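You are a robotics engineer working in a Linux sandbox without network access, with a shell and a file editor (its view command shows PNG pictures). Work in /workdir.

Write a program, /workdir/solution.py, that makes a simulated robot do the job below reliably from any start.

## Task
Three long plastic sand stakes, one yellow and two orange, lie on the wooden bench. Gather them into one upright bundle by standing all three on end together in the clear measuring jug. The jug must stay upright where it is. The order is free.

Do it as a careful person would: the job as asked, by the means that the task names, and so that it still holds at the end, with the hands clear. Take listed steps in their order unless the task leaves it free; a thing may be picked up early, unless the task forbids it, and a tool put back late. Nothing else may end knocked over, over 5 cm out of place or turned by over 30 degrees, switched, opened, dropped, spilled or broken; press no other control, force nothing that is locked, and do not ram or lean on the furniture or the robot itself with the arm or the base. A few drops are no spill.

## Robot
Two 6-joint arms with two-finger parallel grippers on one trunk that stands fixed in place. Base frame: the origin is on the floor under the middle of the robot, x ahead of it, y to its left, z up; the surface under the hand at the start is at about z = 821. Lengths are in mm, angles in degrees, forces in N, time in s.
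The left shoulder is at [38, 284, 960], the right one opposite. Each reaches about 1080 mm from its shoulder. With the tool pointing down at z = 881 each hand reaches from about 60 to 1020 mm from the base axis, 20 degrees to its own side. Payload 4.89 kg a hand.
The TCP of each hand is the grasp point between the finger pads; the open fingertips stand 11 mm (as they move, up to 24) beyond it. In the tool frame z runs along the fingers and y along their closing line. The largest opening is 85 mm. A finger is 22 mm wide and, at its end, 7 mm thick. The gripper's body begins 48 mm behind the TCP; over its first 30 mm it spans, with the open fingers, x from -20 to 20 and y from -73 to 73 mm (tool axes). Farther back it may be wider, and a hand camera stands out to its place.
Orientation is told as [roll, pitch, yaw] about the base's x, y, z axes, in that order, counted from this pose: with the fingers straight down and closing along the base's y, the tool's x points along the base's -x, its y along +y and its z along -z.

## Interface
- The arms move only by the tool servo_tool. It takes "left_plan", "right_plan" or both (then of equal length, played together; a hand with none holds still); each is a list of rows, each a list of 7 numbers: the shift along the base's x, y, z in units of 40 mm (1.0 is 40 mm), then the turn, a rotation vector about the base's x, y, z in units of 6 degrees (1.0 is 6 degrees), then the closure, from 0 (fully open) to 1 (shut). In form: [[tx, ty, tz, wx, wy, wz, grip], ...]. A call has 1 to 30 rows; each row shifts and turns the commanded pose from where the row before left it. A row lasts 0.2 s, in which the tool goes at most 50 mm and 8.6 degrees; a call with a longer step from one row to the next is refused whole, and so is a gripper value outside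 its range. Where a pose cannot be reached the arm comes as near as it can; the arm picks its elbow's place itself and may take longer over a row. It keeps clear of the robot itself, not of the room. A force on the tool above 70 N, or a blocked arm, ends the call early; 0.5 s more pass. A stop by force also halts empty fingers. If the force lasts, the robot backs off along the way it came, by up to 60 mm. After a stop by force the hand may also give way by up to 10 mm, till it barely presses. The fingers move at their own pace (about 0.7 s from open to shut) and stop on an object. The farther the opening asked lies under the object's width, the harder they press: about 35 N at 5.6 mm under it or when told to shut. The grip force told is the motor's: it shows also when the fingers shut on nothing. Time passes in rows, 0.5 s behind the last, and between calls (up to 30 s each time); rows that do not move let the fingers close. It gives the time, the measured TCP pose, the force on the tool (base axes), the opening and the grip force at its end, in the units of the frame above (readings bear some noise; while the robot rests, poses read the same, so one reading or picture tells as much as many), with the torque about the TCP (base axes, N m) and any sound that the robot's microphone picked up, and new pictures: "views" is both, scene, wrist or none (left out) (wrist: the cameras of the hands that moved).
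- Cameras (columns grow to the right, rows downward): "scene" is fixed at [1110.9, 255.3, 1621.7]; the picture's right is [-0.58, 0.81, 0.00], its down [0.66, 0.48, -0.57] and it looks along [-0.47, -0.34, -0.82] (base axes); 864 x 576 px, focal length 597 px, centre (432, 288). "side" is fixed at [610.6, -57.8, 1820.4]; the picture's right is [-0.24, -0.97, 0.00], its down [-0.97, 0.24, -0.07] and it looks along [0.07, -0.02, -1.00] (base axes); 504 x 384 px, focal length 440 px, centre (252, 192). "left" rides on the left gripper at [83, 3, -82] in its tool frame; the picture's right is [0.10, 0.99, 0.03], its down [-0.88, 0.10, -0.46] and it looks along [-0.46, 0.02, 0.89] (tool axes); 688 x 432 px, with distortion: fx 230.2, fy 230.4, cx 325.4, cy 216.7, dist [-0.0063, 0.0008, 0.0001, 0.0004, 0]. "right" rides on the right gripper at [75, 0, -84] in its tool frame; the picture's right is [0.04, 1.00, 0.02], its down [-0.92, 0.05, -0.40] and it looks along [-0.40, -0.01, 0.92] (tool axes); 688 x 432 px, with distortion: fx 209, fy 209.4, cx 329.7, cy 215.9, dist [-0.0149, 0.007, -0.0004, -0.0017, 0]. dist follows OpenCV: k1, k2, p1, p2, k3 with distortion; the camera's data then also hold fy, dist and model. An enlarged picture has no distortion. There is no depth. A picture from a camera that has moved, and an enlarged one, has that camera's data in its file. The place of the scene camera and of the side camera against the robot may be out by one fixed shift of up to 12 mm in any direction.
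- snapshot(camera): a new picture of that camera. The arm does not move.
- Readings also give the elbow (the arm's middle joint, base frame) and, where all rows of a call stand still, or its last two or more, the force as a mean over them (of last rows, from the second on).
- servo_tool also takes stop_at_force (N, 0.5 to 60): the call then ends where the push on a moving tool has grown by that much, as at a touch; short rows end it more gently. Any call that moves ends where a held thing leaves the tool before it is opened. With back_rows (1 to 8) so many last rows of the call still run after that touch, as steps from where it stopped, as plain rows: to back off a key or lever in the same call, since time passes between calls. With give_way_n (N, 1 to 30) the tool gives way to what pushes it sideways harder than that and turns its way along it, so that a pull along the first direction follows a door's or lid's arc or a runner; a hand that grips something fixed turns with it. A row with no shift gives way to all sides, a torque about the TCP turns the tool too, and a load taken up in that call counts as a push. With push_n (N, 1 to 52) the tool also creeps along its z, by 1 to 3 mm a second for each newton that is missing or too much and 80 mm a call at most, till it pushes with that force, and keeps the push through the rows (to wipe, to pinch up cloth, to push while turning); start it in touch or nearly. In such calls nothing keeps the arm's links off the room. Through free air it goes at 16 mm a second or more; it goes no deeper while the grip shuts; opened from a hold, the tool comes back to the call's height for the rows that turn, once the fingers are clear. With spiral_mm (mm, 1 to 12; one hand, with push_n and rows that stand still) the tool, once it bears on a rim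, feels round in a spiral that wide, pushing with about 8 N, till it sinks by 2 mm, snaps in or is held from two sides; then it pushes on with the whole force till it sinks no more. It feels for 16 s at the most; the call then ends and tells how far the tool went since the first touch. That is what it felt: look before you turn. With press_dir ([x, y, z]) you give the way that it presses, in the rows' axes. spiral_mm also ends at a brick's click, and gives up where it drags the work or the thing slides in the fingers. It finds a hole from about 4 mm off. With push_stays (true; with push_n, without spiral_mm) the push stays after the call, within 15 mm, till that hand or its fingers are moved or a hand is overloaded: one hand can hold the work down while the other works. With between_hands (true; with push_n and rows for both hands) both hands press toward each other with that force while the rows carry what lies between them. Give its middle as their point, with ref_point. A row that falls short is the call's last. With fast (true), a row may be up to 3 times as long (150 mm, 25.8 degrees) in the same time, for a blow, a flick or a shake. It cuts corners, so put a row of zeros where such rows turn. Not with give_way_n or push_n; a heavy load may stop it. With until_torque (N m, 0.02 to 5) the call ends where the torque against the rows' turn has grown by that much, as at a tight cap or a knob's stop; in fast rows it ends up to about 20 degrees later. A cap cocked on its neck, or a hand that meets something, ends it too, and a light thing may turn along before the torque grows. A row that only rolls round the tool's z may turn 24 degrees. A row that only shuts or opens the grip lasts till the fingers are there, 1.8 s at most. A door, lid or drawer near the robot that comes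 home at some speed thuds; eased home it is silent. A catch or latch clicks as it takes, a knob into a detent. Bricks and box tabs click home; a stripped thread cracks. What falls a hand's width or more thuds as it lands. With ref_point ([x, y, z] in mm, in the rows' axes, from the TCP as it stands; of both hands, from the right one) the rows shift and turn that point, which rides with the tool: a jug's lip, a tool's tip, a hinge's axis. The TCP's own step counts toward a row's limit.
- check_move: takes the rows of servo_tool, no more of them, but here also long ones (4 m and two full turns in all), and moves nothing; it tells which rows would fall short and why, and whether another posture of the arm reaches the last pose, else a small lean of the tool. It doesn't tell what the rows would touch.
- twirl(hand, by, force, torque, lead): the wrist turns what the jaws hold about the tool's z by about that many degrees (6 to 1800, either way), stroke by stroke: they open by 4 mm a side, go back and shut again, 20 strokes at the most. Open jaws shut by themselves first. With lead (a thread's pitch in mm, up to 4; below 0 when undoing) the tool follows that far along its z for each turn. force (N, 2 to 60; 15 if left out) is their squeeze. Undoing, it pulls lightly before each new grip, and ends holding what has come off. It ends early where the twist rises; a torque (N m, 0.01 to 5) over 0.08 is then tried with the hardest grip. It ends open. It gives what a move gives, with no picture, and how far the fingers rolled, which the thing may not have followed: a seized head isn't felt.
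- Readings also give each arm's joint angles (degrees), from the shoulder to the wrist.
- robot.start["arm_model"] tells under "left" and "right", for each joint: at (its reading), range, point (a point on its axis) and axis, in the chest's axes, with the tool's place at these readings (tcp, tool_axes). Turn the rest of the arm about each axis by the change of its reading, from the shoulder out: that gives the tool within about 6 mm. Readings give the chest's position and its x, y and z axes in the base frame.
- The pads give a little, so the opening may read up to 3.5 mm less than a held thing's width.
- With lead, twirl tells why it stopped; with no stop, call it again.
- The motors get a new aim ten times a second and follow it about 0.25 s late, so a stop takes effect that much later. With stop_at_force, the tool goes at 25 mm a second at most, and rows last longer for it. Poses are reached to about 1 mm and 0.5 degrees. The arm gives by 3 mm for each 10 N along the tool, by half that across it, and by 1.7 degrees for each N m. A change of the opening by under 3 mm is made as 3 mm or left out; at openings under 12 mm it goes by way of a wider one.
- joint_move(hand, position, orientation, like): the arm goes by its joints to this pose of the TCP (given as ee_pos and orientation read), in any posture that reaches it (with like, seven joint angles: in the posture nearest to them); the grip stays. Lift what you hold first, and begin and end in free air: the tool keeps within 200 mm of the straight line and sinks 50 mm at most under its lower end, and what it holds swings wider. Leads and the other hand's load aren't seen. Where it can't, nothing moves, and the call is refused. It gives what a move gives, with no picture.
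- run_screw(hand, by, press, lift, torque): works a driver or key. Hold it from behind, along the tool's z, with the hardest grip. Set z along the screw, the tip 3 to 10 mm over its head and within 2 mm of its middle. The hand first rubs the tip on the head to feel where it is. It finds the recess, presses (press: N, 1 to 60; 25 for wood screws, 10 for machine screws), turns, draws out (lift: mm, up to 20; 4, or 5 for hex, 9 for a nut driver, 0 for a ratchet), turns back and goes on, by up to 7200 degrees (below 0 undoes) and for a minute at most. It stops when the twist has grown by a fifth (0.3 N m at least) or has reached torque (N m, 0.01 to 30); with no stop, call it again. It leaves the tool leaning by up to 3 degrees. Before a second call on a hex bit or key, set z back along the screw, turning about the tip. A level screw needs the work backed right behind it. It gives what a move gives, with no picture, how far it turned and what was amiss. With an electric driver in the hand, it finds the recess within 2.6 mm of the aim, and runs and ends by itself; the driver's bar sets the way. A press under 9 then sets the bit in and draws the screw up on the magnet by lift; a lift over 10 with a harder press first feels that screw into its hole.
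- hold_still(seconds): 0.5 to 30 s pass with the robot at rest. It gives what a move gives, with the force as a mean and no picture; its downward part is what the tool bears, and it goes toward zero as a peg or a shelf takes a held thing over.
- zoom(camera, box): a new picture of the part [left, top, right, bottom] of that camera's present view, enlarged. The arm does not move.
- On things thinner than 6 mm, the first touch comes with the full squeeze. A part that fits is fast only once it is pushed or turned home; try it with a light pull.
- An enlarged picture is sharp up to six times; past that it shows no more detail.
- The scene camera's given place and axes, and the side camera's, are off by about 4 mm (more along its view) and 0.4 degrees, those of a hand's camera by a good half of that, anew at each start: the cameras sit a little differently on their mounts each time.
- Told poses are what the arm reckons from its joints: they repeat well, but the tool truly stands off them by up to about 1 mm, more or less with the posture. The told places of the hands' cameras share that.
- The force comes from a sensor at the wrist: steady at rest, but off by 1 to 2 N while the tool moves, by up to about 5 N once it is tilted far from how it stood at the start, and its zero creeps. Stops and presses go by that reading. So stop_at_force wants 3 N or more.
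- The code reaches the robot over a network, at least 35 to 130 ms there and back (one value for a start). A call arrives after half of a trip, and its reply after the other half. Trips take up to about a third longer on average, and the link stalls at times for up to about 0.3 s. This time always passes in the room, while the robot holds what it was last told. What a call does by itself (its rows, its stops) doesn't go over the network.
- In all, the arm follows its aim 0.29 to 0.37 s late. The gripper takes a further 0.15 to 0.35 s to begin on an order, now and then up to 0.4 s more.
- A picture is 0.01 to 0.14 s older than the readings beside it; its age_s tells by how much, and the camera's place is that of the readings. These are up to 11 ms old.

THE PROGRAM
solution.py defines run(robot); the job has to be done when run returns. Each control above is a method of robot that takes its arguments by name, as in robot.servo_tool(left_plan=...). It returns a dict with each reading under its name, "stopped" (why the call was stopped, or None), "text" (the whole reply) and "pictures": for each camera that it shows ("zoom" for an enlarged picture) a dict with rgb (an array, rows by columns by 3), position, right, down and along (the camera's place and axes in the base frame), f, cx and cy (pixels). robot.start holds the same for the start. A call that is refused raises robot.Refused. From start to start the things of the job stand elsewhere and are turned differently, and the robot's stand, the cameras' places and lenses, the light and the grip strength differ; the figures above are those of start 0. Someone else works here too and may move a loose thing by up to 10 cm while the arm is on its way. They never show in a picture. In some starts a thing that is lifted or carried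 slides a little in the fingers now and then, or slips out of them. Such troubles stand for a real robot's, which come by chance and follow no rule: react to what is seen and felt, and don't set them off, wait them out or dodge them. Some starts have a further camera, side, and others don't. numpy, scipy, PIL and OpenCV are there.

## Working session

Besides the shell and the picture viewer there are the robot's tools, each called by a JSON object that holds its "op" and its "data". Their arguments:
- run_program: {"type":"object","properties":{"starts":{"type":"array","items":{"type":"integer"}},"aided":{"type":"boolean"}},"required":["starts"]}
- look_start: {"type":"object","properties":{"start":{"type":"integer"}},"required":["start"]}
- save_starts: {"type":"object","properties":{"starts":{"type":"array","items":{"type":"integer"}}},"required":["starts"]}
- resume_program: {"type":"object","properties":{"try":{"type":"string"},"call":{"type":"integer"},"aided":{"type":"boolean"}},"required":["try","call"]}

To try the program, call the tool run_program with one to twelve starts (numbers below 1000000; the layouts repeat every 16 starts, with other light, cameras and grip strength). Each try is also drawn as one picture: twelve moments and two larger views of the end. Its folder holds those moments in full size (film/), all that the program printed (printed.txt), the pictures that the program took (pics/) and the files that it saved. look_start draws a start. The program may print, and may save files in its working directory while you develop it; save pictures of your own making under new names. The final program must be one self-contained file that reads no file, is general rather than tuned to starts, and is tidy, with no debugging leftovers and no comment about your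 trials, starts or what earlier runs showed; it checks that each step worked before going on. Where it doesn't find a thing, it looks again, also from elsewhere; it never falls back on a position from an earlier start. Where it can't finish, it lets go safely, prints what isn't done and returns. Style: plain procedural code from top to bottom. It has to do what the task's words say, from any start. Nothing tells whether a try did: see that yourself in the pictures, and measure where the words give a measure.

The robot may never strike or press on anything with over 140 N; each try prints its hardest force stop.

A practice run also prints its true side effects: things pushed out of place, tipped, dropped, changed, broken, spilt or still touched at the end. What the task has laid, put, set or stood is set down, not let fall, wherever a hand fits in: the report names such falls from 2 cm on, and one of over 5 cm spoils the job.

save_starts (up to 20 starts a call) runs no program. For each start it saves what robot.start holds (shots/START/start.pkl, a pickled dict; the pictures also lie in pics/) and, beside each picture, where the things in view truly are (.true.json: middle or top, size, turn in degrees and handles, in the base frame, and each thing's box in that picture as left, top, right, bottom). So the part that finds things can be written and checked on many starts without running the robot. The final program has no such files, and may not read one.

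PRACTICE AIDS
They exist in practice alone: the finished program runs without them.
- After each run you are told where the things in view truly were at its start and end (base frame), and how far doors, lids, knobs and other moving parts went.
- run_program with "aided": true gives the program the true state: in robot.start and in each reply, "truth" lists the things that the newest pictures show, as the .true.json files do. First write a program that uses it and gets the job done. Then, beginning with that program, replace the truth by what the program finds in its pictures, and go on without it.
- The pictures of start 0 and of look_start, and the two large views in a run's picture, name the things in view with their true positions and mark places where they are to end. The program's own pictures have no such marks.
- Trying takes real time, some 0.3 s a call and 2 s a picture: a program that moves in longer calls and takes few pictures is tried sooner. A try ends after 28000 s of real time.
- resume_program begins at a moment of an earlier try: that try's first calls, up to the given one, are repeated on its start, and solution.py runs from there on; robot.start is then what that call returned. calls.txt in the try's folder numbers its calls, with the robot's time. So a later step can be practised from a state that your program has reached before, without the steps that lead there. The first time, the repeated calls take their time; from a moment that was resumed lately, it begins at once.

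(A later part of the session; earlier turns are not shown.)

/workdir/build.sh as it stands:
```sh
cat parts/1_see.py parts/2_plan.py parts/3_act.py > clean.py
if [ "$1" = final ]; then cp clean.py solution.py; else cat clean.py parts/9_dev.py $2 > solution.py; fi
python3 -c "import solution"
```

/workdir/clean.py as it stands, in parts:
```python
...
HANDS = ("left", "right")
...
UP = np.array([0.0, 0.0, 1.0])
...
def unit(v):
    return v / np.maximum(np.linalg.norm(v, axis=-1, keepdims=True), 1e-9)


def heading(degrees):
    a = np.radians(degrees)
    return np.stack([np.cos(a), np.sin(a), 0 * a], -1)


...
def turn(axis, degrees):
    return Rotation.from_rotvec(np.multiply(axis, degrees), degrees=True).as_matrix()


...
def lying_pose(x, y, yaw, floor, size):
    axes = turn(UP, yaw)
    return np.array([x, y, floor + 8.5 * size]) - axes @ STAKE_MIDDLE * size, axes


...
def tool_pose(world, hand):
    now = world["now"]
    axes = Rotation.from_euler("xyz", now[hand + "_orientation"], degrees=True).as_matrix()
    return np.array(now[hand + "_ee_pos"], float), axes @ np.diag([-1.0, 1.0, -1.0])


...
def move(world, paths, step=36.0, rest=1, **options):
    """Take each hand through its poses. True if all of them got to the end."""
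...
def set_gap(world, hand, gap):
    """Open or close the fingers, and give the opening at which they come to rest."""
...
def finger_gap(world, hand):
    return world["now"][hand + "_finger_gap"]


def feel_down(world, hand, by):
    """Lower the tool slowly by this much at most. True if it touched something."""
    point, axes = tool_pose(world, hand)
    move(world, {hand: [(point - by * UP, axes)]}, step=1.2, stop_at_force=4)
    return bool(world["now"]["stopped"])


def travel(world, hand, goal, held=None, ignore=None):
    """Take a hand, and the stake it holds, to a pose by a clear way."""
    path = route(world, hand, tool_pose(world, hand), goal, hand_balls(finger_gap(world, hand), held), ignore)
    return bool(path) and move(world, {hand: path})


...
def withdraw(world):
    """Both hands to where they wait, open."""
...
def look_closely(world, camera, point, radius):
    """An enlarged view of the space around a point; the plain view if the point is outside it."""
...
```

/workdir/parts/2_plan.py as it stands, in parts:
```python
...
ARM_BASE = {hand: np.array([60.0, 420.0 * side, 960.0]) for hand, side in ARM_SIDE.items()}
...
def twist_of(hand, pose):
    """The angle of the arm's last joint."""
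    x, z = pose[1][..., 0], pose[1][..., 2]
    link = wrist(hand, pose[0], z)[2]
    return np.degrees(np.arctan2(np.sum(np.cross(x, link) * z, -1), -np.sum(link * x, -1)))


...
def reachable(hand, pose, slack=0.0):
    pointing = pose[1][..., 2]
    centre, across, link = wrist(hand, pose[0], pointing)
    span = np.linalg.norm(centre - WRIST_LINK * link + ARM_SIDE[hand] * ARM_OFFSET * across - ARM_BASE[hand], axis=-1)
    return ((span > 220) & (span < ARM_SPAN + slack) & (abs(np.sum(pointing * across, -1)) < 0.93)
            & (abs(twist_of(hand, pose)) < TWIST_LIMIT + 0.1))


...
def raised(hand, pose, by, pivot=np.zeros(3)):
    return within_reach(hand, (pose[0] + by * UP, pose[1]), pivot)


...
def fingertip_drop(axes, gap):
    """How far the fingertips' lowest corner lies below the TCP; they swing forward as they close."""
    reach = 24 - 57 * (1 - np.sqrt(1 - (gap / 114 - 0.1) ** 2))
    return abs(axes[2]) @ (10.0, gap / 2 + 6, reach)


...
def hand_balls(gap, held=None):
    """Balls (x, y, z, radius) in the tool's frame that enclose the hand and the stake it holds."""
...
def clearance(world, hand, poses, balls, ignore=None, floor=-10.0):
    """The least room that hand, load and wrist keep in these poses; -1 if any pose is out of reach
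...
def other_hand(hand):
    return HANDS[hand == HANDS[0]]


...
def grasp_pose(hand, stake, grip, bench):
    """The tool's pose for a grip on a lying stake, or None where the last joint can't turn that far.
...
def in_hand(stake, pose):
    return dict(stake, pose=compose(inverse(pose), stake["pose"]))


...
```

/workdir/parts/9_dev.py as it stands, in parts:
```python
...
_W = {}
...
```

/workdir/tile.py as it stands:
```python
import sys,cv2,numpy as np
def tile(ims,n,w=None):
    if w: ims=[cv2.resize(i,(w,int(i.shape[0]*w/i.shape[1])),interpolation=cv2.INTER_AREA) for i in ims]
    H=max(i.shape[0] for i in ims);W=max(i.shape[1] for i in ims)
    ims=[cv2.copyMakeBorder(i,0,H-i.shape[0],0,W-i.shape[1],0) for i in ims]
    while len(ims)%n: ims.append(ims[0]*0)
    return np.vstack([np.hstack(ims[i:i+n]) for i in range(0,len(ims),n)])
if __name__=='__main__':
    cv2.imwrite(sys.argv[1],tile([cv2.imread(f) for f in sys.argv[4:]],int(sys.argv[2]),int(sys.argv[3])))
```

{"op": "resume_program", "data": {"try": "006_start1", "call": 61, "aided": true}}

```text
start 1: the program ran to its end; ended at 124 s after 18 calls; force stops 0; side effects: the hand isn't clear of sand stake; picture: runs/008_start1/film.png
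truly, at the start (base frame, mm): sand stake middle [784.0, -425.0, 859.0], turned 148.0 degrees; jug top [742.0, -150.0, 855.0], turned 136.0 degrees; sand stake middle [775.0, 208.0, 859.0], turned -100.0 degrees; sand stake middle [685.0, 241.0, 859.0], turned -95.0 degrees; measuring jug middle [732.0, -140.0, 921.0], turned 136.0 degrees; clothes peg jaw middle [899.0, -262.0, 865.0], turned to -0.0 degrees (shut 0.0, open 13.0); clothes peg middle [898.0, -256.0, 858.0], turned 98.0 degrees; clothes peg jaw middle [936.0, -268.0, 865.0], turned to -0.0 degrees (shut 0.0, open 13.0); clothes peg middle [933.0, -264.0, 858.0], turned 129.0 degrees; clothes peg jaw middle [945.0, -240.0, 865.0], turned to -0.0 degrees (shut 0.0, open 13.0); rechargeable cell middle [955.0, -368.0, 862.0], turned -88.0 degrees; clothes peg middle [949.0, -244.0, 858.0], turned -53.0 degrees; soap bar middle [894.0, 285.0, 889.0], turned -177.0 degrees; yellow wind-up lantern light button middle [962.0, -544.0, 992.0], slid to -0.0 (shut 0.0, open 3.0); rechargeable cell middle [956.0, -395.0, 862.0], turned -88.0 degrees; wind-up lantern crank middle [912.0, -546.0, 893.0], turned to -0.0 degrees (shut 0.0, open 360.0)
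truly, at the end (base frame, mm): sand stake middle [784.0, -425.0, 859.0], turned 148.0 degrees; jug top [742.0, -150.0, 855.0], turned 136.0 degrees; sand stake middle [757.0, -155.0, 932.0], turned -45.0 degrees; sand stake middle [685.0, 241.0, 859.0], turned -95.0 degrees; measuring jug middle [732.0, -140.0, 921.0], turned 136.0 degrees; clothes peg jaw middle [899.0, -262.0, 865.0], turned to -0.0 degrees (shut 0.0, open 13.0); clothes peg middle [898.0, -256.0, 858.0], turned 98.0 degrees; clothes peg jaw middle [945.0, -240.0, 865.0], turned to -0.0 degrees (shut 0.0, open 13.0); clothes peg jaw middle [936.0, -268.0, 865.0], turned to -0.0 degrees (shut 0.0, open 13.0); clothes peg middle [949.0, -244.0, 858.0], turned -53.0 degrees; clothes peg middle [933.0, -264.0, 858.0], turned 129.0 degrees; peg tray middle [962.0, -264.0, 863.0], turned -88.0 degrees; clothes peg jaw middle [983.0, -276.0, 865.0], turned to -0.0 degrees (shut 0.0, open 13.0); clothes peg middle [983.0, -270.0, 858.0], turned 98.0 degrees; clothes peg jaw middle [999.0, -256.0, 865.0], turned to -0.0 degrees (shut 0.0, open 13.0); clothes peg middle [1000.0, -261.0, 858.0], turned -85.0 degrees
truly, parts that move: clothes peg jaw turns from 0 (shut) to 13 (open) degrees: -0 at the start, -0 to -0 on the way, -0 at the end; clothes peg jaw turns from 0 (shut) to 13 (open) degrees: -0 at the start, -0 to -0 on the way, -0 at the end; clothes peg jaw turns from 0 (shut) to 13 (open) degrees: -0 at the start, -0 to -0 on the way, -0 at the end; yellow wind-up lantern light button slides from 0 (shut) to 3 (open) mm: -0 at the start, -0 to -0 on the way, -0 at the end; wind-up lantern crank turns from 0 (shut) to 360 (open) degrees: -0 at the start, -0 to -0 on the way, -0 at the end; clothes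 peg jaw turns from 0 (shut) to 13 (open) degrees: -0 at the start, -0 to -0 on the way, -0 at the end; clothes peg jaw turns from 0 (shut) to 13 (open) degrees: -0 at the start, -0 to -0 on the way, -0 at the end
[([759.0, -167.0, 950.0], -52.0, 76, [854.0, 1046.0])]
103.5 30.7 [([757.0, -155.0, 932.0], -45.0, 95, [845.0, 1018.0])]
104.5 30.7 [([757.0, -155.0, 932.0], -45.0, 95, [845.0, 1018.0])]
105.5 30.7 [([757.0, -155.0, 932.0], -45.0, 95, [845.0, 1018.0])]
106.4 30.7 [([757.0, -155.0, 932.0], -45.0, 95, [845.0, 1018.0])]
107.4 30.7 [([757.0, -155.0, 932.0], -45.0, 95, [845.0, 1018.0])]
113.0 [([757.0, -155.0, 932.0], -45.0, 95, [845.0, 1018.0])]
118.6 [([757.0, -155.0, 932.0], -45.0, 95, [845.0, 1018.0])]
124.3 [([757.0, -155.0, 932.0], -45.0, 95, [845.0, 1018.0])]
```

```bash
cd /workdir && cat > exp1.py <<'E'

def tr(r):
    return [(t['centre'],t['yaw'],t.get('tilt'),t['foot_top_z']) for t in r['truth'] if t['name']=='sand stake' and t['centre'][2]>890]+[(t['top'],t['yaw']) for t in r['truth'] if t['name']=='jug']
def run(robot):
    w={'robot':robot,'now':robot.start,'gap':{'left':0,'right':85}}; _W['w']=w; h='left'
    d=heading(-52); S=.965
    ax=d*np.sin(np.radians(14))+UP*np.cos(np.radians(14)); side=unit(np.cross(UP,ax)); A=np.stack([ax,side,np.cross(ax,side)],-1)
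    tip=np.array([759,-167,950.])+A@np.array([-100,0,-6.5])*S
    tool=tool_pose(w,h); loc=(tip-tool[0])@tool[1]
    R=turn(side,LEAN-14)@tool[1]
    goal=np.array([742,-150,tip[2]])+d*FOOT
    print('tip',tip,'rim r',FOOT+2+np.tan(np.radians(LEAN))*135.6)
    move(w,{h:[(tool[0]+8*UP,tool[1]),(goal-R@loc+8*UP,R)]},step=8)
    feel_down(w,h,20)
    print(tr(robot.snapshot(camera='right')))
    robot.zoom(camera='right',box=[280,80,380,190])
    set_gap(w,h,40)
    print(tr(robot.snapshot(camera='right')))
    robot.hold_still(seconds=20)
    print(tr(robot.snapshot(camera='right')))
    robot.zoom(camera='right',box=[280,80,380,190])
E
(cat exp1.py; echo "FOOT,LEAN=32,8") > e.py; sh build.sh x e.py
```

```text
(no output)
```

{"op": "resume_program", "data": {"try": "006_start1", "call": 61, "aided": true}}

```text
start 1: the program ran to its end; ended at 129 s after 9 calls; force stops 0; side effects: none; picture: runs/009_start1/film.png
truly, at the start (base frame, mm): sand stake middle [784.0, -425.0, 859.0], turned 148.0 degrees; jug top [742.0, -150.0, 855.0], turned 136.0 degrees; sand stake middle [775.0, 208.0, 859.0], turned -100.0 degrees; sand stake middle [685.0, 241.0, 859.0], turned -95.0 degrees; measuring jug middle [732.0, -140.0, 921.0], turned 136.0 degrees; clothes peg jaw middle [899.0, -262.0, 865.0], turned to -0.0 degrees (shut 0.0, open 13.0); clothes peg middle [898.0, -256.0, 858.0], turned 98.0 degrees; clothes peg jaw middle [936.0, -268.0, 865.0], turned to -0.0 degrees (shut 0.0, open 13.0); clothes peg middle [933.0, -264.0, 858.0], turned 129.0 degrees; clothes peg jaw middle [945.0, -240.0, 865.0], turned to -0.0 degrees (shut 0.0, open 13.0); rechargeable cell middle [955.0, -368.0, 862.0], turned -88.0 degrees; clothes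 peg middle [949.0, -244.0, 858.0], turned -53.0 degrees; soap bar middle [894.0, 285.0, 889.0], turned -177.0 degrees; yellow wind-up lantern light button middle [962.0, -544.0, 992.0], slid to -0.0 (shut 0.0, open 3.0); rechargeable cell middle [956.0, -395.0, 862.0], turned -88.0 degrees; wind-up lantern crank middle [912.0, -546.0, 893.0], turned to -0.0 degrees (shut 0.0, open 360.0)
truly, at the end (base frame, mm): sand stake middle [784.0, -425.0, 859.0], turned 148.0 degrees; jug top [741.0, -149.0, 855.0], turned 136.0 degrees; sand stake middle [749.0, -156.0, 936.0], turned -48.0 degrees; sand stake middle [685.0, 241.0, 859.0], turned -95.0 degrees; measuring jug middle [731.0, -139.0, 921.0], turned 136.0 degrees; clothes peg jaw middle [899.0, -262.0, 865.0], turned to -0.0 degrees (shut 0.0, open 13.0); clothes peg middle [898.0, -256.0, 858.0], turned 98.0 degrees; clothes peg jaw middle [945.0, -240.0, 865.0], turned to -0.0 degrees (shut 0.0, open 13.0); clothes peg jaw middle [936.0, -268.0, 865.0], turned to -0.0 degrees (shut 0.0, open 13.0); clothes peg middle [949.0, -244.0, 858.0], turned -53.0 degrees; clothes peg middle [933.0, -264.0, 858.0], turned 129.0 degrees; peg tray middle [962.0, -264.0, 863.0], turned -88.0 degrees; clothes peg jaw middle [983.0, -276.0, 865.0], turned to -0.0 degrees (shut 0.0, open 13.0); clothes peg middle [983.0, -270.0, 858.0], turned 98.0 degrees; clothes peg jaw middle [999.0, -256.0, 865.0], turned to -0.0 degrees (shut 0.0, open 13.0); clothes peg middle [1000.0, -261.0, 858.0], turned -85.0 degrees
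truly, parts that move: clothes peg jaw turns from 0 (shut) to 13 (open) degrees: -0 at the start, -0 to -0 on the way, -0 at the end; clothes peg jaw turns from 0 (shut) to 13 (open) degrees: -0 at the start, -0 to -0 on the way, -0 at the end; clothes peg jaw turns from 0 (shut) to 13 (open) degrees: -0 at the start, -0 to -0 on the way, -0 at the end; yellow wind-up lantern light button slides from 0 (shut) to 3 (open) mm: -0 at the start, -0 to -0 on the way, -0 at the end; wind-up lantern crank turns from 0 (shut) to 360 (open) degrees: -0 at the start, -0 to -0 on the way, -0 at the end; clothes peg jaw turns from 0 (shut) to 13 (open) degrees: -0 at the start, -0 to -0 on the way, -0 at the end; clothes peg jaw turns from 0 (shut) to 13 (open) degrees: -0 at the start, -0 to -0 on the way, -0 at the end
tip [ 748.4 -153.4  854.8] rim r 53.05733718564428
[([766.0, -180.0, 951.0], -53.0, 82, [855.0, 1048.0]), ([742.0, -150.0, 855.0], 136.0)]
[([749.0, -156.0, 936.0], -48.0, 57, [851.0, 1021.0]), ([741.0, -149.0, 855.0], 136.0)]
[([749.0, -156.0, 936.0], -48.0, 57, [851.0, 1021.0]), ([741.0, -149.0, 855.0], 136.0)]
```

```bash
cd /workdir && python3 - <<'E'
s=open('exp1.py').read()
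a=s.index("    set_gap(w,h,40)")
s=s[:a]+'''    print(w['now']['time'],w['now']['left_force'],robot.hold_still(seconds=1)['left_force'])
    r=robot.servo_tool(left_plan=[[0,0,0,0,0,0,1-33/85]],right_plan=[[0,0,0.05,0,0,0,0]])
    print(r['time'],r['left_finger_gap'])
    for i in range(8): print(tr(robot.snapshot(camera='right')))
    r=robot.hold_still(seconds=1); print(r['time'],r['left_force'])
'''
open('exp2.py','w').write(s)
E
(cat exp2.py; echo "FOOT,LEAN=32,8") > e.py; sh build.sh x e.py; python3 tile.py v/a.png 2 600 runs/009_start1/pics/*zoom.png
```

```text
(no output)
```

{"op": "resume_program", "data": {"try": "006_start1", "call": 61, "aided": true}}

```text
start 1: the program ran to its end; ended at 112 s after 15 calls; force stops 0; side effects: sand stake is still touched; picture: runs/010_start1/film.png
truly, at the start (base frame, mm): sand stake middle [784.0, -425.0, 859.0], turned 148.0 degrees; jug top [742.0, -150.0, 855.0], turned 136.0 degrees; sand stake middle [775.0, 208.0, 859.0], turned -100.0 degrees; sand stake middle [685.0, 241.0, 859.0], turned -95.0 degrees; measuring jug middle [732.0, -140.0, 921.0], turned 136.0 degrees; clothes peg jaw middle [899.0, -262.0, 865.0], turned to -0.0 degrees (shut 0.0, open 13.0); clothes peg middle [898.0, -256.0, 858.0], turned 98.0 degrees; clothes peg jaw middle [936.0, -268.0, 865.0], turned to -0.0 degrees (shut 0.0, open 13.0); clothes peg middle [933.0, -264.0, 858.0], turned 129.0 degrees; clothes peg jaw middle [945.0, -240.0, 865.0], turned to -0.0 degrees (shut 0.0, open 13.0); rechargeable cell middle [955.0, -368.0, 862.0], turned -88.0 degrees; clothes peg middle [949.0, -244.0, 858.0], turned -53.0 degrees; soap bar middle [894.0, 285.0, 889.0], turned -177.0 degrees;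 yellow wind-up lantern light button middle [962.0, -544.0, 992.0], slid to -0.0 (shut 0.0, open 3.0); rechargeable cell middle [956.0, -395.0, 862.0], turned -88.0 degrees; wind-up lantern crank middle [912.0, -546.0, 893.0], turned to -0.0 degrees (shut 0.0, open 360.0)
truly, at the end (base frame, mm): sand stake middle [784.0, -425.0, 859.0], turned 148.0 degrees; sand stake middle [770.0, -184.0, 951.0], turned -48.0 degrees; sand stake middle [685.0, 241.0, 859.0], turned -95.0 degrees; measuring jug middle [732.0, -140.0, 921.0], turned 136.0 degrees; clothes peg jaw middle [899.0, -262.0, 865.0], turned to -0.0 degrees (shut 0.0, open 13.0); clothes peg middle [898.0, -256.0, 858.0], turned 98.0 degrees; clothes peg jaw middle [945.0, -240.0, 865.0], turned to -0.0 degrees (shut 0.0, open 13.0); clothes peg jaw middle [936.0, -268.0, 865.0], turned to -0.0 degrees (shut 0.0, open 13.0); clothes peg middle [949.0, -244.0, 858.0], turned -53.0 degrees; clothes peg middle [933.0, -264.0, 858.0], turned 129.0 degrees; peg tray middle [962.0, -264.0, 863.0], turned -88.0 degrees; clothes peg jaw middle [983.0, -276.0, 865.0], turned to -0.0 degrees (shut 0.0, open 13.0); clothes peg middle [983.0, -270.0, 858.0], turned 98.0 degrees; clothes peg jaw middle [999.0, -256.0, 865.0], turned to -0.0 degrees (shut 0.0, open 13.0); clothes peg middle [1000.0, -261.0, 858.0], turned -85.0 degrees; battery drawer middle [821.0, -201.0, 738.0], slid to 0.0 (shut 0.0, open 348.0)
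truly, parts that move: clothes peg jaw turns from 0 (shut) to 13 (open) degrees: -0 at the start, -0 to -0 on the way, -0 at the end; clothes peg jaw turns from 0 (shut) to 13 (open) degrees: -0 at the start, -0 to -0 on the way, -0 at the end; clothes peg jaw turns from 0 (shut) to 13 (open) degrees: -0 at the start, -0 to -0 on the way, -0 at the end; yellow wind-up lantern light button slides from 0 (shut) to 3 (open) mm: -0 at the start, -0 to -0 on the way, -0 at the end; wind-up lantern crank turns from 0 (shut) to 360 (open) degrees: -0 at the start, -0 to -0 on the way, -0 at the end; clothes peg jaw turns from 0 (shut) to 13 (open) degrees: -0 at the start, -0 to -0 on the way, -0 at the end; clothes peg jaw turns from 0 (shut) to 13 (open) degrees: -0 at the start, -0 to -0 on the way, -0 at the end; battery drawer slides from 0 (shut) to 348 (open) mm: 0 at the start, 0 to 0 on the way, 0 at the end
tip [ 748.4 -153.4  854.8] rim r 53.05733718564428
[([767.0, -182.0, 952.0], -49.0, 84, [855.0, 1049.0]), ([742.0, -150.0, 855.0], 136.0)]
105.3 [-1.1, -2.4, 0.8] [-1.4, -2.2, 0.1]
109.4 32.7
[([770.0, -184.0, 951.0], -48.0, 81, [854.0, 1048.0]), ([742.0, -150.0, 855.0], 136.0)]
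[([770.0, -184.0, 951.0], -48.0, 81, [854.0, 1048.0]), ([742.0, -150.0, 855.0], 136.0)]
[([770.0, -184.0, 951.0], -48.0, 81, [854.0, 1048.0]), ([742.0, -150.0, 855.0], 136.0)]
[([770.0, -184.0, 951.0], -48.0, 81, [854.0, 1048.0]), ([742.0, -150.0, 855.0], 136.0)]
[([770.0, -184.0, 951.0], -48.0, 81, [854.0, 1048.0]), ([742.0, -150.0, 855.0], 136.0)]
[([770.0, -184.0, 951.0], -48.0, 81, [854.0, 1048.0]), ([742.0, -150.0, 855.0], 136.0)]
[([770.0, -184.0, 951.0], -48.0, 81, [854.0, 1048.0]), ([742.0, -150.0, 855.0], 136.0)]
[([770.0, -184.0, 951.0], -48.0, 81, [854.0, 1048.0]), ([742.0, -150.0, 855.0], 136.0)]
111.5 [-1.5, -2.2, -0.3]
```

View /workdir/v/a.png

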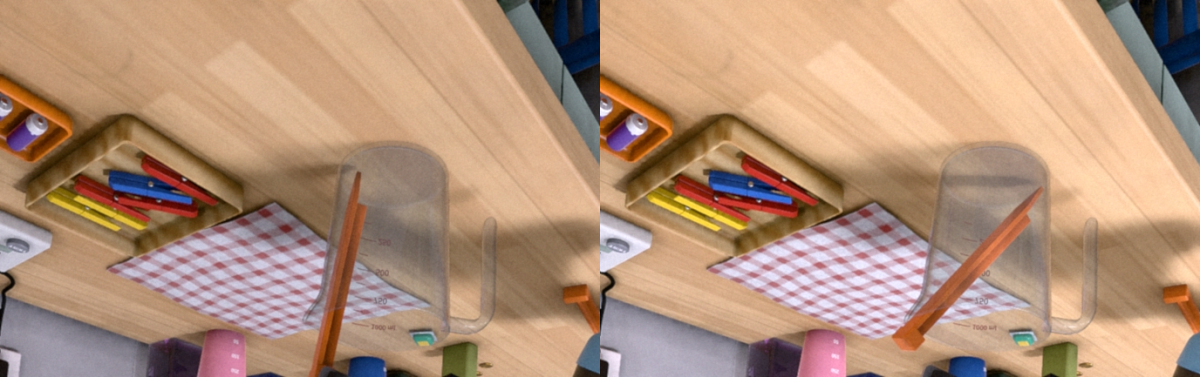

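```bash
cd /workdir && python3 - <<'E'
s=open('exp1.py').read()
a=s.index("    set_gap(w,h,40)")
s=s[:a]+'''    print(w['now']['time'],w['now']['left_force'],robot.hold_still(seconds=1)['left_force'])
    for g in (33,45):
        print(set_gap(w,h,g),tr(robot.snapshot(camera='right')))
    p,A=tool_pose(w,h); move(w,{h:[(p-50*A[:,2]+20*UP,A)]})
    for i in range(3):
        robot.hold_still(seconds=20); print(tr(robot.snapshot(camera='right')))
'''
open('exp2.py','w').write(s)
E
(cat exp2.py; echo "FOOT,LEAN=32,8") > e.py; sh build.sh x e.py
```

```text
(no output)
```

{"op": "resume_program", "data": {"try": "006_start1", "call": 61, "aided": true}}

```text
start 1: the program ran to its end; ended at 175 s after 16 calls; force stops 0; side effects: none; picture: runs/011_start1/film.png
truly, at the start (base frame, mm): sand stake middle [784.0, -425.0, 859.0], turned 148.0 degrees; jug top [742.0, -150.0, 855.0], turned 136.0 degrees; sand stake middle [775.0, 208.0, 859.0], turned -100.0 degrees; sand stake middle [685.0, 241.0, 859.0], turned -95.0 degrees; measuring jug middle [732.0, -140.0, 921.0], turned 136.0 degrees; clothes peg jaw middle [899.0, -262.0, 865.0], turned to -0.0 degrees (shut 0.0, open 13.0); clothes peg middle [898.0, -256.0, 858.0], turned 98.0 degrees; clothes peg jaw middle [936.0, -268.0, 865.0], turned to -0.0 degrees (shut 0.0, open 13.0); clothes peg middle [933.0, -264.0, 858.0], turned 129.0 degrees; clothes peg jaw middle [945.0, -240.0, 865.0], turned to -0.0 degrees (shut 0.0, open 13.0); rechargeable cell middle [955.0, -368.0, 862.0], turned -88.0 degrees; clothes peg middle [949.0, -244.0, 858.0], turned -53.0 degrees; soap bar middle [894.0, 285.0, 889.0], turned -177.0 degrees; yellow wind-up lantern light button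 middle [962.0, -544.0, 992.0], slid to -0.0 (shut 0.0, open 3.0); rechargeable cell middle [956.0, -395.0, 862.0], turned -88.0 degrees; wind-up lantern crank middle [912.0, -546.0, 893.0], turned to -0.0 degrees (shut 0.0, open 360.0)
truly, at the end (base frame, mm): sand stake middle [784.0, -425.0, 859.0], turned 148.0 degrees; jug top [742.0, -149.0, 855.0], turned 136.0 degrees; sand stake middle [747.0, -160.0, 936.0], turned -44.0 degrees; sand stake middle [685.0, 241.0, 859.0], turned -95.0 degrees; measuring jug middle [732.0, -140.0, 921.0], turned 136.0 degrees; clothes peg jaw middle [899.0, -262.0, 865.0], turned to -0.0 degrees (shut 0.0, open 13.0); clothes peg middle [898.0, -256.0, 858.0], turned 98.0 degrees; clothes peg jaw middle [945.0, -240.0, 865.0], turned to -0.0 degrees (shut 0.0, open 13.0); clothes peg jaw middle [936.0, -268.0, 865.0], turned to -0.0 degrees (shut 0.0, open 13.0); clothes peg middle [949.0, -244.0, 858.0], turned -53.0 degrees; clothes peg middle [933.0, -264.0, 858.0], turned 129.0 degrees; peg tray middle [962.0, -264.0, 863.0], turned -88.0 degrees; clothes peg jaw middle [983.0, -276.0, 865.0], turned to -0.0 degrees (shut 0.0, open 13.0); clothes peg jaw middle [999.0, -256.0, 865.0], turned to -0.0 degrees (shut 0.0, open 13.0); clothes peg middle [983.0, -270.0, 858.0], turned 98.0 degrees; battery drawer middle [821.0, -201.0, 738.0], slid to 0.0 (shut 0.0, open 348.0)
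truly, parts that move: clothes peg jaw turns from 0 (shut) to 13 (open) degrees: -0 at the start, -0 to -0 on the way, -0 at the end; clothes peg jaw turns from 0 (shut) to 13 (open) degrees: -0 at the start, -0 to -0 on the way, -0 at the end; clothes peg jaw turns from 0 (shut) to 13 (open) degrees: -0 at the start, -0 to -0 on the way, -0 at the end; yellow wind-up lantern light button slides from 0 (shut) to 3 (open) mm: -0 at the start, -0 to -0 on the way, -0 at the end; wind-up lantern crank turns from 0 (shut) to 360 (open) degrees: -0 at the start, -0 to -0 on the way, -0 at the end; clothes peg jaw turns from 0 (shut) to 13 (open) degrees: -0 at the start, -0 to -0 on the way, -0 at the end; clothes peg jaw turns from 0 (shut) to 13 (open) degrees: -0 at the start, -0 to -0 on the way, -0 at the end; battery drawer slides from 0 (shut) to 348 (open) mm: 0 at the start, 0 to 0 on the way, 0 at the end
tip [ 748.4 -153.4  854.8] rim r 53.05733718564428
[([766.0, -180.0, 951.0], -53.0, 82, [855.0, 1048.0]), ([742.0, -150.0, 855.0], 136.0)]
105.7 [-1.1, -2.2, 1.1] [-1.2, -2.0, 0.0]
32.7 [([747.0, -160.0, 936.0], -44.0, 58, [850.0, 1021.0]), ([742.0, -149.0, 855.0], 136.0)]
44.9 [([747.0, -160.0, 936.0], -44.0, 58, [850.0, 1021.0]), ([742.0, -149.0, 855.0], 136.0)]
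[([747.0, -160.0, 936.0], -44.0, 58, [850.0, 1021.0]), ([742.0, -149.0, 855.0], 136.0)]
[([747.0, -160.0, 936.0], -44.0, 58, [850.0, 1021.0]), ([742.0, -149.0, 855.0], 136.0)]
[([747.0, -160.0, 936.0], -44.0, 58, [850.0, 1021.0]), ([742.0, -149.0, 855.0], 136.0)]
```

```bash
cd /workdir && python3 - <<'E'
import cv2,glob,numpy as np
fs=sorted(glob.glob('runs/009_start1/pics/*zoom.png'))
ims=[cv2.resize(cv2.imread(f)[150:432,310:600],None,fx=2.4,fy=2.4,interpolation=cv2.INTER_CUBIC)[::-1,::-1] for f in fs]
cv2.imwrite('v/a.png',np.hstack(ims))
E
ls runs/006_start0/pics | grep zoom.png | tr '\n' ' '
```

```text
012_zoom.png 014_zoom.png 016_zoom.png 042_zoom.png 044_zoom.png 046_zoom.png 072_zoom.png 074_zoom.png 076_zoom.png 101_zoom.png 103_zoom.png 105_zoom.png 120_zoom.png 122_zoom.png 124_zoom.png 135_zoom.png 137_zoom.png 139_zoom.png 163_zoom.png 165_zoom.png 167_zoom.png 195_zoom.png 197_zoom.png 199_zoom.png 213_zoom.png 215_zoom.png 217_zoom.png 228_zoom.png 230_zoom.png 232_zoom.png 244_zoom.png 246_zoom.png 248_zoom.png 
```

View /workdir/v/a.png

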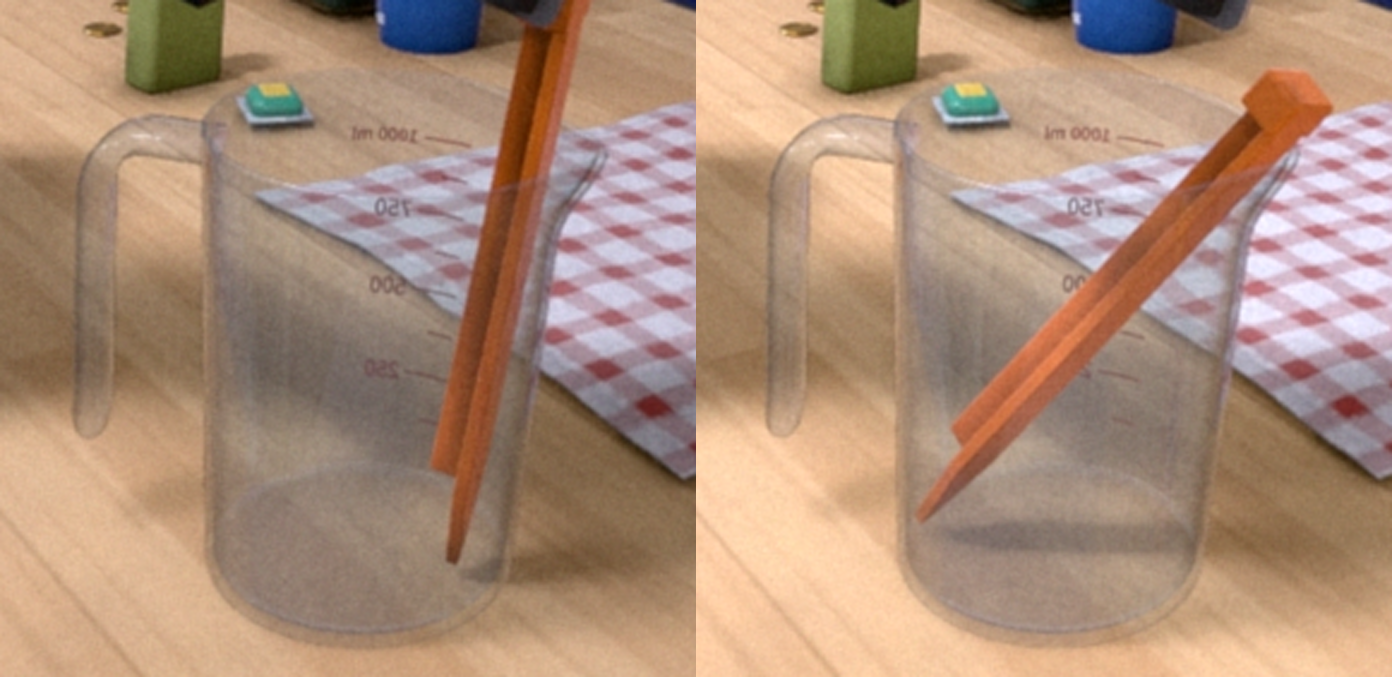

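```bash
cd /workdir && python3 - <<'E'
s=open('exp2.py').read()
s=s.replace("R=turn(side,LEAN-14)@tool[1]","R=turn(UP,AZ+52)@turn(side,LEAN-14)@tool[1]; d=heading(AZ)")
s=s.replace("print('tip',tip,","print('twist',twist_of(h,(goal-R@loc,R)),")
s=s.replace("range(3)","range(2)")
s+="    robot.zoom(camera='right',box=[320,110,380,190])\n"
open('exp2.py','w').write(s)
E
(cat exp2.py; echo "FOOT,LEAN,AZ=30,9,-5") > e.py; sh build.sh x e.py
```

```text
(no output)
```

{"op": "resume_program", "data": {"try": "006_start1", "call": 61, "aided": true}}

```text
start 1: the program ran to its end; ended at 165 s after 16 calls; force stops 0; side effects: jug was pushed out of place; picture: runs/012_start1/film.png
truly, at the start (base frame, mm): sand stake middle [784.0, -425.0, 859.0], turned 148.0 degrees; jug top [742.0, -150.0, 855.0], turned 136.0 degrees; sand stake middle [775.0, 208.0, 859.0], turned -100.0 degrees; sand stake middle [685.0, 241.0, 859.0], turned -95.0 degrees; measuring jug middle [732.0, -140.0, 921.0], turned 136.0 degrees; clothes peg jaw middle [899.0, -262.0, 865.0], turned to -0.0 degrees (shut 0.0, open 13.0); clothes peg middle [898.0, -256.0, 858.0], turned 98.0 degrees; clothes peg jaw middle [936.0, -268.0, 865.0], turned to -0.0 degrees (shut 0.0, open 13.0); clothes peg middle [933.0, -264.0, 858.0], turned 129.0 degrees; clothes peg jaw middle [945.0, -240.0, 865.0], turned to -0.0 degrees (shut 0.0, open 13.0); rechargeable cell middle [955.0, -368.0, 862.0], turned -88.0 degrees; clothes peg middle [949.0, -244.0, 858.0], turned -53.0 degrees; soap bar middle [894.0, 285.0, 889.0], turned -177.0 degrees; yellow wind-up lantern light button middle [962.0, -544.0, 992.0], slid to -0.0 (shut 0.0, open 3.0); rechargeable cell middle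 [956.0, -395.0, 862.0], turned -88.0 degrees; wind-up lantern crank middle [912.0, -546.0, 893.0], turned to -0.0 degrees (shut 0.0, open 360.0)
truly, at the end (base frame, mm): sand stake middle [784.0, -425.0, 859.0], turned 148.0 degrees; jug top [871.0, -79.0, 855.0], turned 128.0 degrees; sand stake middle [883.0, -137.0, 861.0], turned 9.0 degrees; sand stake middle [685.0, 241.0, 859.0], turned -95.0 degrees; measuring jug middle [862.0, -68.0, 921.0], turned 128.0 degrees; clothes peg jaw middle [899.0, -262.0, 865.0], turned to -0.0 degrees (shut 0.0, open 13.0); clothes peg middle [898.0, -256.0, 858.0], turned 98.0 degrees; clothes peg jaw middle [945.0, -240.0, 865.0], turned to -0.0 degrees (shut 0.0, open 13.0); clothes peg jaw middle [936.0, -268.0, 865.0], turned to -0.0 degrees (shut 0.0, open 13.0); clothes peg middle [949.0, -244.0, 858.0], turned -53.0 degrees; clothes peg middle [933.0, -264.0, 858.0], turned 129.0 degrees; peg tray middle [962.0, -264.0, 863.0], turned -88.0 degrees; clothes peg jaw middle [983.0, -276.0, 865.0], turned to -0.0 degrees (shut 0.0, open 13.0); battery drawer middle [821.0, -201.0, 738.0], slid to 0.0 (shut 0.0, open 348.0); clothes peg middle [983.0, -270.0, 858.0], turned 98.0 degrees; clothes peg jaw middle [999.0, -256.0, 865.0], turned to -0.0 degrees (shut 0.0, open 13.0)
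truly, parts that move: clothes peg jaw turns from 0 (shut) to 13 (open) degrees: -0 at the start, -0 to -0 on the way, -0 at the end; clothes peg jaw turns from 0 (shut) to 13 (open) degrees: -0 at the start, -0 to -0 on the way, -0 at the end; clothes peg jaw turns from 0 (shut) to 13 (open) degrees: -0 at the start, -0 to -0 on the way, -0 at the end; yellow wind-up lantern light button slides from 0 (shut) to 3 (open) mm: -0 at the start, -0 to -0 on the way, -0 at the end; wind-up lantern crank turns from 0 (shut) to 360 (open) degrees: -0 at the start, -0 to -0 on the way, -0 at the end; clothes peg jaw turns from 0 (shut) to 13 (open) degrees: -0 at the start, -0 to -0 on the way, -0 at the end; clothes peg jaw turns from 0 (shut) to 13 (open) degrees: -0 at the start, -0 to -0 on the way, -0 at the end; battery drawer slides from 0 (shut) to 348 (open) mm: 0 at the start, 0 to 0 on the way, 0 at the end
twist 169.62910259948205 rim r 53.47693010800712
[([783.0, -155.0, 948.0], 3.0, 83, [850.0, 1045.0]), ([871.0, -79.0, 855.0], 128.0)]
115.7 [-1.7, -2.4, -0.1] [-1.9, -2.1, -0.1]
32.7 [([871.0, -79.0, 855.0], 128.0)]
44.9 [([871.0, -79.0, 855.0], 128.0)]
[([871.0, -79.0, 855.0], 128.0)]
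[([871.0, -79.0, 855.0], 128.0)]
```

```bash
cd /workdir && sed -i 's/    move(w,{h:\[(tool\[0\]+8\*UP/    assert abs(twist_of(h,(goal-R@loc,R))-twist_of(h,tool))<90\n&/' exp2.py && (cat exp2.py; echo "FOOT,LEAN,AZ=30,9,-85") > e.py; sh build.sh x e.py
```

```text
(no output)
```

{"op": "resume_program", "data": {"try": "006_start1", "call": 61, "aided": true}}

```text
start 1: the program ran to its end; ended at 156 s after 15 calls; force stops 0; side effects: none; picture: runs/013_start1/film.png
truly, at the start (base frame, mm): sand stake middle [784.0, -425.0, 859.0], turned 148.0 degrees; jug top [742.0, -150.0, 855.0], turned 136.0 degrees; sand stake middle [775.0, 208.0, 859.0], turned -100.0 degrees; sand stake middle [685.0, 241.0, 859.0], turned -95.0 degrees; measuring jug middle [732.0, -140.0, 921.0], turned 136.0 degrees; clothes peg jaw middle [899.0, -262.0, 865.0], turned to -0.0 degrees (shut 0.0, open 13.0); clothes peg middle [898.0, -256.0, 858.0], turned 98.0 degrees; clothes peg jaw middle [936.0, -268.0, 865.0], turned to -0.0 degrees (shut 0.0, open 13.0); clothes peg middle [933.0, -264.0, 858.0], turned 129.0 degrees; clothes peg jaw middle [945.0, -240.0, 865.0], turned to -0.0 degrees (shut 0.0, open 13.0); rechargeable cell middle [955.0, -368.0, 862.0], turned -88.0 degrees; clothes peg middle [949.0, -244.0, 858.0], turned -53.0 degrees; soap bar middle [894.0, 285.0, 889.0], turned -177.0 degrees; yellow wind-up lantern light button middle [962.0, -544.0, 992.0], slid to -0.0 (shut 0.0, open 3.0); rechargeable cell middle [956.0, -395.0, 862.0], turned -88.0 degrees; wind-up lantern crank middle [912.0, -546.0, 893.0], turned to -0.0 degrees (shut 0.0, open 360.0)
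truly, at the end (base frame, mm): sand stake middle [784.0, -425.0, 859.0], turned 148.0 degrees; jug top [742.0, -150.0, 855.0], turned 136.0 degrees; sand stake middle [747.0, -188.0, 951.0], turned -80.0 degrees; sand stake middle [685.0, 241.0, 859.0], turned -95.0 degrees; measuring jug middle [732.0, -140.0, 921.0], turned 136.0 degrees; clothes peg jaw middle [899.0, -262.0, 865.0], turned to -0.0 degrees (shut 0.0, open 13.0); clothes peg middle [898.0, -256.0, 858.0], turned 98.0 degrees; clothes peg jaw middle [945.0, -240.0, 865.0], turned to -0.0 degrees (shut 0.0, open 13.0); clothes peg jaw middle [936.0, -268.0, 865.0], turned to -0.0 degrees (shut 0.0, open 13.0); clothes peg middle [949.0, -244.0, 858.0], turned -53.0 degrees; clothes peg middle [933.0, -264.0, 858.0], turned 129.0 degrees; peg tray middle [962.0, -264.0, 863.0], turned -88.0 degrees; clothes peg jaw middle [983.0, -276.0, 865.0], turned to -0.0 degrees (shut 0.0, open 13.0); clothes peg jaw middle [999.0, -256.0, 865.0], turned to -0.0 degrees (shut 0.0, open 13.0); clothes peg middle [983.0, -270.0, 858.0], turned 98.0 degrees; clothes peg middle [1000.0, -261.0, 858.0], turned -85.0 degrees
truly, parts that move: clothes peg jaw turns from 0 (shut) to 13 (open) degrees: -0 at the start, -0 to -0 on the way, -0 at the end; clothes peg jaw turns from 0 (shut) to 13 (open) degrees: -0 at the start, -0 to -0 on the way, -0 at the end; clothes peg jaw turns from 0 (shut) to 13 (open) degrees: -0 at the start, -0 to -0 on the way, -0 at the end; yellow wind-up lantern light button slides from 0 (shut) to 3 (open) mm: -0 at the start, -0 to -0 on the way, -0 at the end; wind-up lantern crank turns from 0 (shut) to 360 (open) degrees: -0 at the start, -0 to -0 on the way, -0 at the end; clothes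 peg jaw turns from 0 (shut) to 13 (open) degrees: -0 at the start, -0 to -0 on the way, -0 at the end; clothes peg jaw turns from 0 (shut) to 13 (open) degrees: -0 at the start, -0 to -0 on the way, -0 at the end; battery drawer slides from 0 (shut) to 348 (open) mm: 0 at the start, 0 to 0 on the way, 0 at the end
twist -144.29412814299124 rim r 53.47693010800712
[([745.0, -187.0, 951.0], -86.0, 81, [855.0, 1048.0]), ([742.0, -150.0, 855.0], 136.0)]
106.5 [-0.4, -2.6, 0.5] [-0.4, -2.4, 0.3]
32.7 [([747.0, -188.0, 951.0], -80.0, 80, [854.0, 1048.0]), ([742.0, -150.0, 855.0], 136.0)]
44.9 [([747.0, -188.0, 951.0], -80.0, 80, [854.0, 1048.0]), ([742.0, -150.0, 855.0], 136.0)]
[([747.0, -188.0, 951.0], -80.0, 80, [854.0, 1048.0]), ([742.0, -150.0, 855.0], 136.0)]
[([747.0, -188.0, 951.0], -80.0, 80, [854.0, 1048.0]), ([742.0, -150.0, 855.0], 136.0)]
```

```bash
cd /workdir
cat > exp3.py <<'E'

def tr(r):
    return [(t['centre'],t['yaw'],t.get('tilt')) for t in r['truth'] if t['name']=='sand stake' and t['centre'][2]>890]+[(t['top'],t['yaw']) for t in r['truth'] if t['name']=='jug']
def run(robot):
    w={'robot':robot,'now':robot.start,'gap':{'left':0,'right':85}}; _W['w']=w; h='left'; S=.965
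    for LEAN,RIM,AZ in CASES:
        T=tr(robot.snapshot(camera='right')); (c,yaw,tilt),(J,_)=T; lean=90-tilt
        d=heading(yaw)
        ax=d*np.sin(np.radians(lean))+UP*np.cos(np.radians(lean)); tool=tool_pose(w,h)
        side=unit(np.cross(tool[1][:,2],ax))*-1; A=np.stack([ax,side,np.cross(ax,side)],-1)
        assert A[:,2]@tool[1][:,2]<0
        tip=np.array(c)+A@np.array([-100,0,-6.5])*S
        loc=(tip-tool[0])@tool[1]
        d=heading(AZ); ax=d*np.sin(np.radians(LEAN))+UP*np.cos(np.radians(LEAN)); side=unit(np.cross(UP,ax)); B=np.stack([ax,side,np.cross(ax,side)],-1)
        R=B@A.T@tool[1]; FOOT=RIM-2-np.tan(np.radians(LEAN))*135.6
        goal=np.array([J[0],J[1],855])+d*FOOT
        assert abs(twist_of(h,(goal-R@loc,R))-twist_of(h,tool))<90
        move(w,{h:[(tool[0]+6*UP,tool[1]),(goal-R@loc+6*UP,R)]},step=8)
        feel_down(w,h,20)
        a=tr(robot.snapshot(camera='right'))
        set_gap(w,h,33); set_gap(w,h,45); robot.hold_still(seconds=3)
        b=tr(robot.snapshot(camera='right')); print(LEAN,RIM,a,'->',b)
        if b[0][0][2]<942: break
        set_gap(w,h,0)
E
(cat exp3.py; echo "CASES=[(12,53.5,-90),(15,53.5,-90),(15,56,-90),(15,58,-90),(18,54,-90),(15,51,-90),(21,54,-90),(15,49,-90),(24,54,-90),(15,46,-90)]") > e.py; sh build.sh x e.py
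```

```text
(no output)
```

{"op": "resume_program", "data": {"try": "006_start1", "call": 61, "aided": true}}

```text
start 1: the program ran to its end; ended at 129 s after 17 calls; force stops 0; side effects: the hand isn't clear of sand stake; picture: runs/014_start1/film.png
truly, at the start (base frame, mm): sand stake middle [784.0, -425.0, 859.0], turned 148.0 degrees; jug top [742.0, -150.0, 855.0], turned 136.0 degrees; sand stake middle [775.0, 208.0, 859.0], turned -100.0 degrees; sand stake middle [685.0, 241.0, 859.0], turned -95.0 degrees; measuring jug middle [732.0, -140.0, 921.0], turned 136.0 degrees; clothes peg jaw middle [899.0, -262.0, 865.0], turned to -0.0 degrees (shut 0.0, open 13.0); clothes peg middle [898.0, -256.0, 858.0], turned 98.0 degrees; clothes peg jaw middle [936.0, -268.0, 865.0], turned to -0.0 degrees (shut 0.0, open 13.0); clothes peg middle [933.0, -264.0, 858.0], turned 129.0 degrees; clothes peg jaw middle [945.0, -240.0, 865.0], turned to -0.0 degrees (shut 0.0, open 13.0); rechargeable cell middle [955.0, -368.0, 862.0], turned -88.0 degrees; clothes peg middle [949.0, -244.0, 858.0], turned -53.0 degrees; soap bar middle [894.0, 285.0, 889.0], turned -177.0 degrees; yellow wind-up lantern light button middle [962.0, -544.0, 992.0], slid to -0.0 (shut 0.0, open 3.0); rechargeable cell middle [956.0, -395.0, 862.0], turned -88.0 degrees; wind-up lantern crank middle [912.0, -546.0, 893.0], turned to -0.0 degrees (shut 0.0, open 360.0)
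truly, at the end (base frame, mm): sand stake middle [784.0, -425.0, 859.0], turned 148.0 degrees; jug top [742.0, -149.0, 855.0], turned 136.0 degrees; sand stake middle [741.0, -157.0, 939.0], turned -86.0 degrees; sand stake middle [685.0, 241.0, 859.0], turned -95.0 degrees; measuring jug middle [732.0, -140.0, 921.0], turned 136.0 degrees; clothes peg jaw middle [899.0, -262.0, 865.0], turned to -0.0 degrees (shut 0.0, open 13.0); clothes peg middle [898.0, -256.0, 858.0], turned 98.0 degrees; clothes peg jaw middle [936.0, -268.0, 865.0], turned to -0.0 degrees (shut 0.0, open 13.0); clothes peg jaw middle [945.0, -240.0, 865.0], turned to -0.0 degrees (shut 0.0, open 13.0); clothes peg middle [933.0, -264.0, 858.0], turned 129.0 degrees; clothes peg middle [949.0, -244.0, 858.0], turned -53.0 degrees; peg tray middle [962.0, -264.0, 863.0], turned -88.0 degrees; clothes peg jaw middle [983.0, -276.0, 865.0], turned to -0.0 degrees (shut 0.0, open 13.0); clothes peg middle [983.0, -270.0, 858.0], turned 98.0 degrees; battery drawer middle [821.0, -201.0, 738.0], slid to 0.0 (shut 0.0, open 348.0); clothes peg jaw middle [999.0, -256.0, 865.0], turned to -0.0 degrees (shut 0.0, open 13.0)
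truly, parts that move: clothes peg jaw turns from 0 (shut) to 13 (open) degrees: -0 at the start, -0 to -0 on the way, -0 at the end; clothes peg jaw turns from 0 (shut) to 13 (open) degrees: -0 at the start, -0 to -0 on the way, -0 at the end; clothes peg jaw turns from 0 (shut) to 13 (open) degrees: -0 at the start, -0 to -0 on the way, -0 at the end; yellow wind-up lantern light button slides from 0 (shut) to 3 (open) mm: -0 at the start, -0 to -0 on the way, -0 at the end; wind-up lantern crank turns from 0 (shut) to 360 (open) degrees: -0 at the start, -0 to -0 on the way, -0 at the end; clothes peg jaw turns from 0 (shut) to 13 (open) degrees: -0 at the start, -0 to -0 on the way, -0 at the end; clothes peg jaw turns from 0 (shut) to 13 (open) degrees: -0 at the start, -0 to -0 on the way, -0 at the end; battery drawer slides from 0 (shut) to 348 (open) mm: 0 at the start, 0 to 0 on the way, 0 at the end
12 53.5 [([743.0, -186.0, 951.0], -91.0, 78), ([742.0, -150.0, 855.0], 136.0)] -> [([745.0, -186.0, 951.0], -84.0, 78), ([742.0, -150.0, 855.0], 136.0)]
15 53.5 [([741.0, -184.0, 950.0], -89.0, 75), ([742.0, -151.0, 855.0], 136.0)] -> [([741.0, -157.0, 939.0], -86.0, 55), ([742.0, -149.0, 855.0], 136.0)]
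```

```bash
cd /workdir && mkdir -p old && cp -r parts old/parts_pointdown
cat > exp4.py <<'E'

def tr(r,z):
    return [(t['centre'],t['yaw'],t.get('tilt')) for t in r['truth'] if t['name']=='sand stake' and t['centre'][2]>z+30]
def run(robot):
    T=robot.start['truth']; st=[t for t in T if t['name']=='sand stake']; jug=[t for t in T if t['name']=='jug'][0]
    z=st[0]['foot_top_z'][0]; S=st[0]['size'][0]/200
    w={'robot':robot,'now':robot.start,'gap':{'left':85,'right':85},'bench':z,'size':S,'jug':{'foot':np.array([*jug['top'][:2],z]),'size':S,'handle':jug['yaw']},'standing':[],'lying':[]}; _W['w']=w
    n=0
    for _ in range(7):
        withdraw(w)
        T=robot.servo_tool(left_plan=[[0]*7],views='both')['truth']
        print('  standing',tr({'truth':T},z))
        st=[t for t in T if t['name']=='sand stake' and t['centre'][2]<z+30]
        if not st: break
        opts=[]
        for t in st:
            s={'size':S,'pose':lying_pose(*t['centre'][:2],t['yaw'],z,S)}
            for h in HANDS:
                grip=(-153,0,-17,0); g=grasp_pose(h,s,grip,z)
                if reachable(h,g) and abs(twist_of(h,g))<171 and clearance(w,h,g,hand_balls(40))>5: opts.append((np.linalg.norm(g[0]-ARM_BASE[h]),h,g,s,t))
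        if not opts: print('no grasp'); break
        _,h,g,s,t=min(opts,key=lambda o:o[0])
        set_gap(w,h,40); assert travel(w,h,raised(h,g,50))
        move(w,{h:[(g[0]+2*UP,g[1])]}); feel_down(w,h,20)
        floor=tool_pose(w,h)[0][2]-fingertip_drop(g[1],finger_gap(w,h))
        move(w,{h:[(g[0]+(floor-z)*UP,g[1])]}); gap=set_gap(w,h,0)
        print(h,'tilt',t['tilt'],'floor err %.1f gap %.1f'%(floor-z,gap))
        robot.snapshot(camera=h)
        if gap<1: continue
        held=in_hand(s,g)
        A=np.array([[0,0,-1.],[0,-1,0],[-1,0,0]]); 
        R=A@held['pose'][1].T; head=w['jug']['foot']+(20-21*n,0,12*S); P=head-R@held['pose'][0]
        if not (move(w,{h:[raised(h,tool_pose(w,h),40)]},step=14.) and travel(w,h,(P+170*UP,R),held)): print('carry failed',w['now']['stopped'],tool_pose(w,h)[0][2]-z); continue
        o=other_hand(h)
        print('  above',tr(robot.snapshot(camera=o),z+150),head)
        move(w,{h:[(P+10*UP,R)]},stop_at_force=6); feel_down(w,h,20)
        print('  down',tr(robot.snapshot(camera=o),z),tool_pose(w,h)[0]-P); robot.snapshot(camera=h)
        set_gap(w,h,16); p,A=tool_pose(w,h); move(w,{h:[(p-30*A[:,2]+15*UP,A)]},step=8.); n+=1
    for c in HANDS+('scene',):
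        w['shifts']={}; look_closely(w,c,w['jug']['foot']+90*UP,150)
E
sh build.sh x exp4.py
```

```text
(no output)
```

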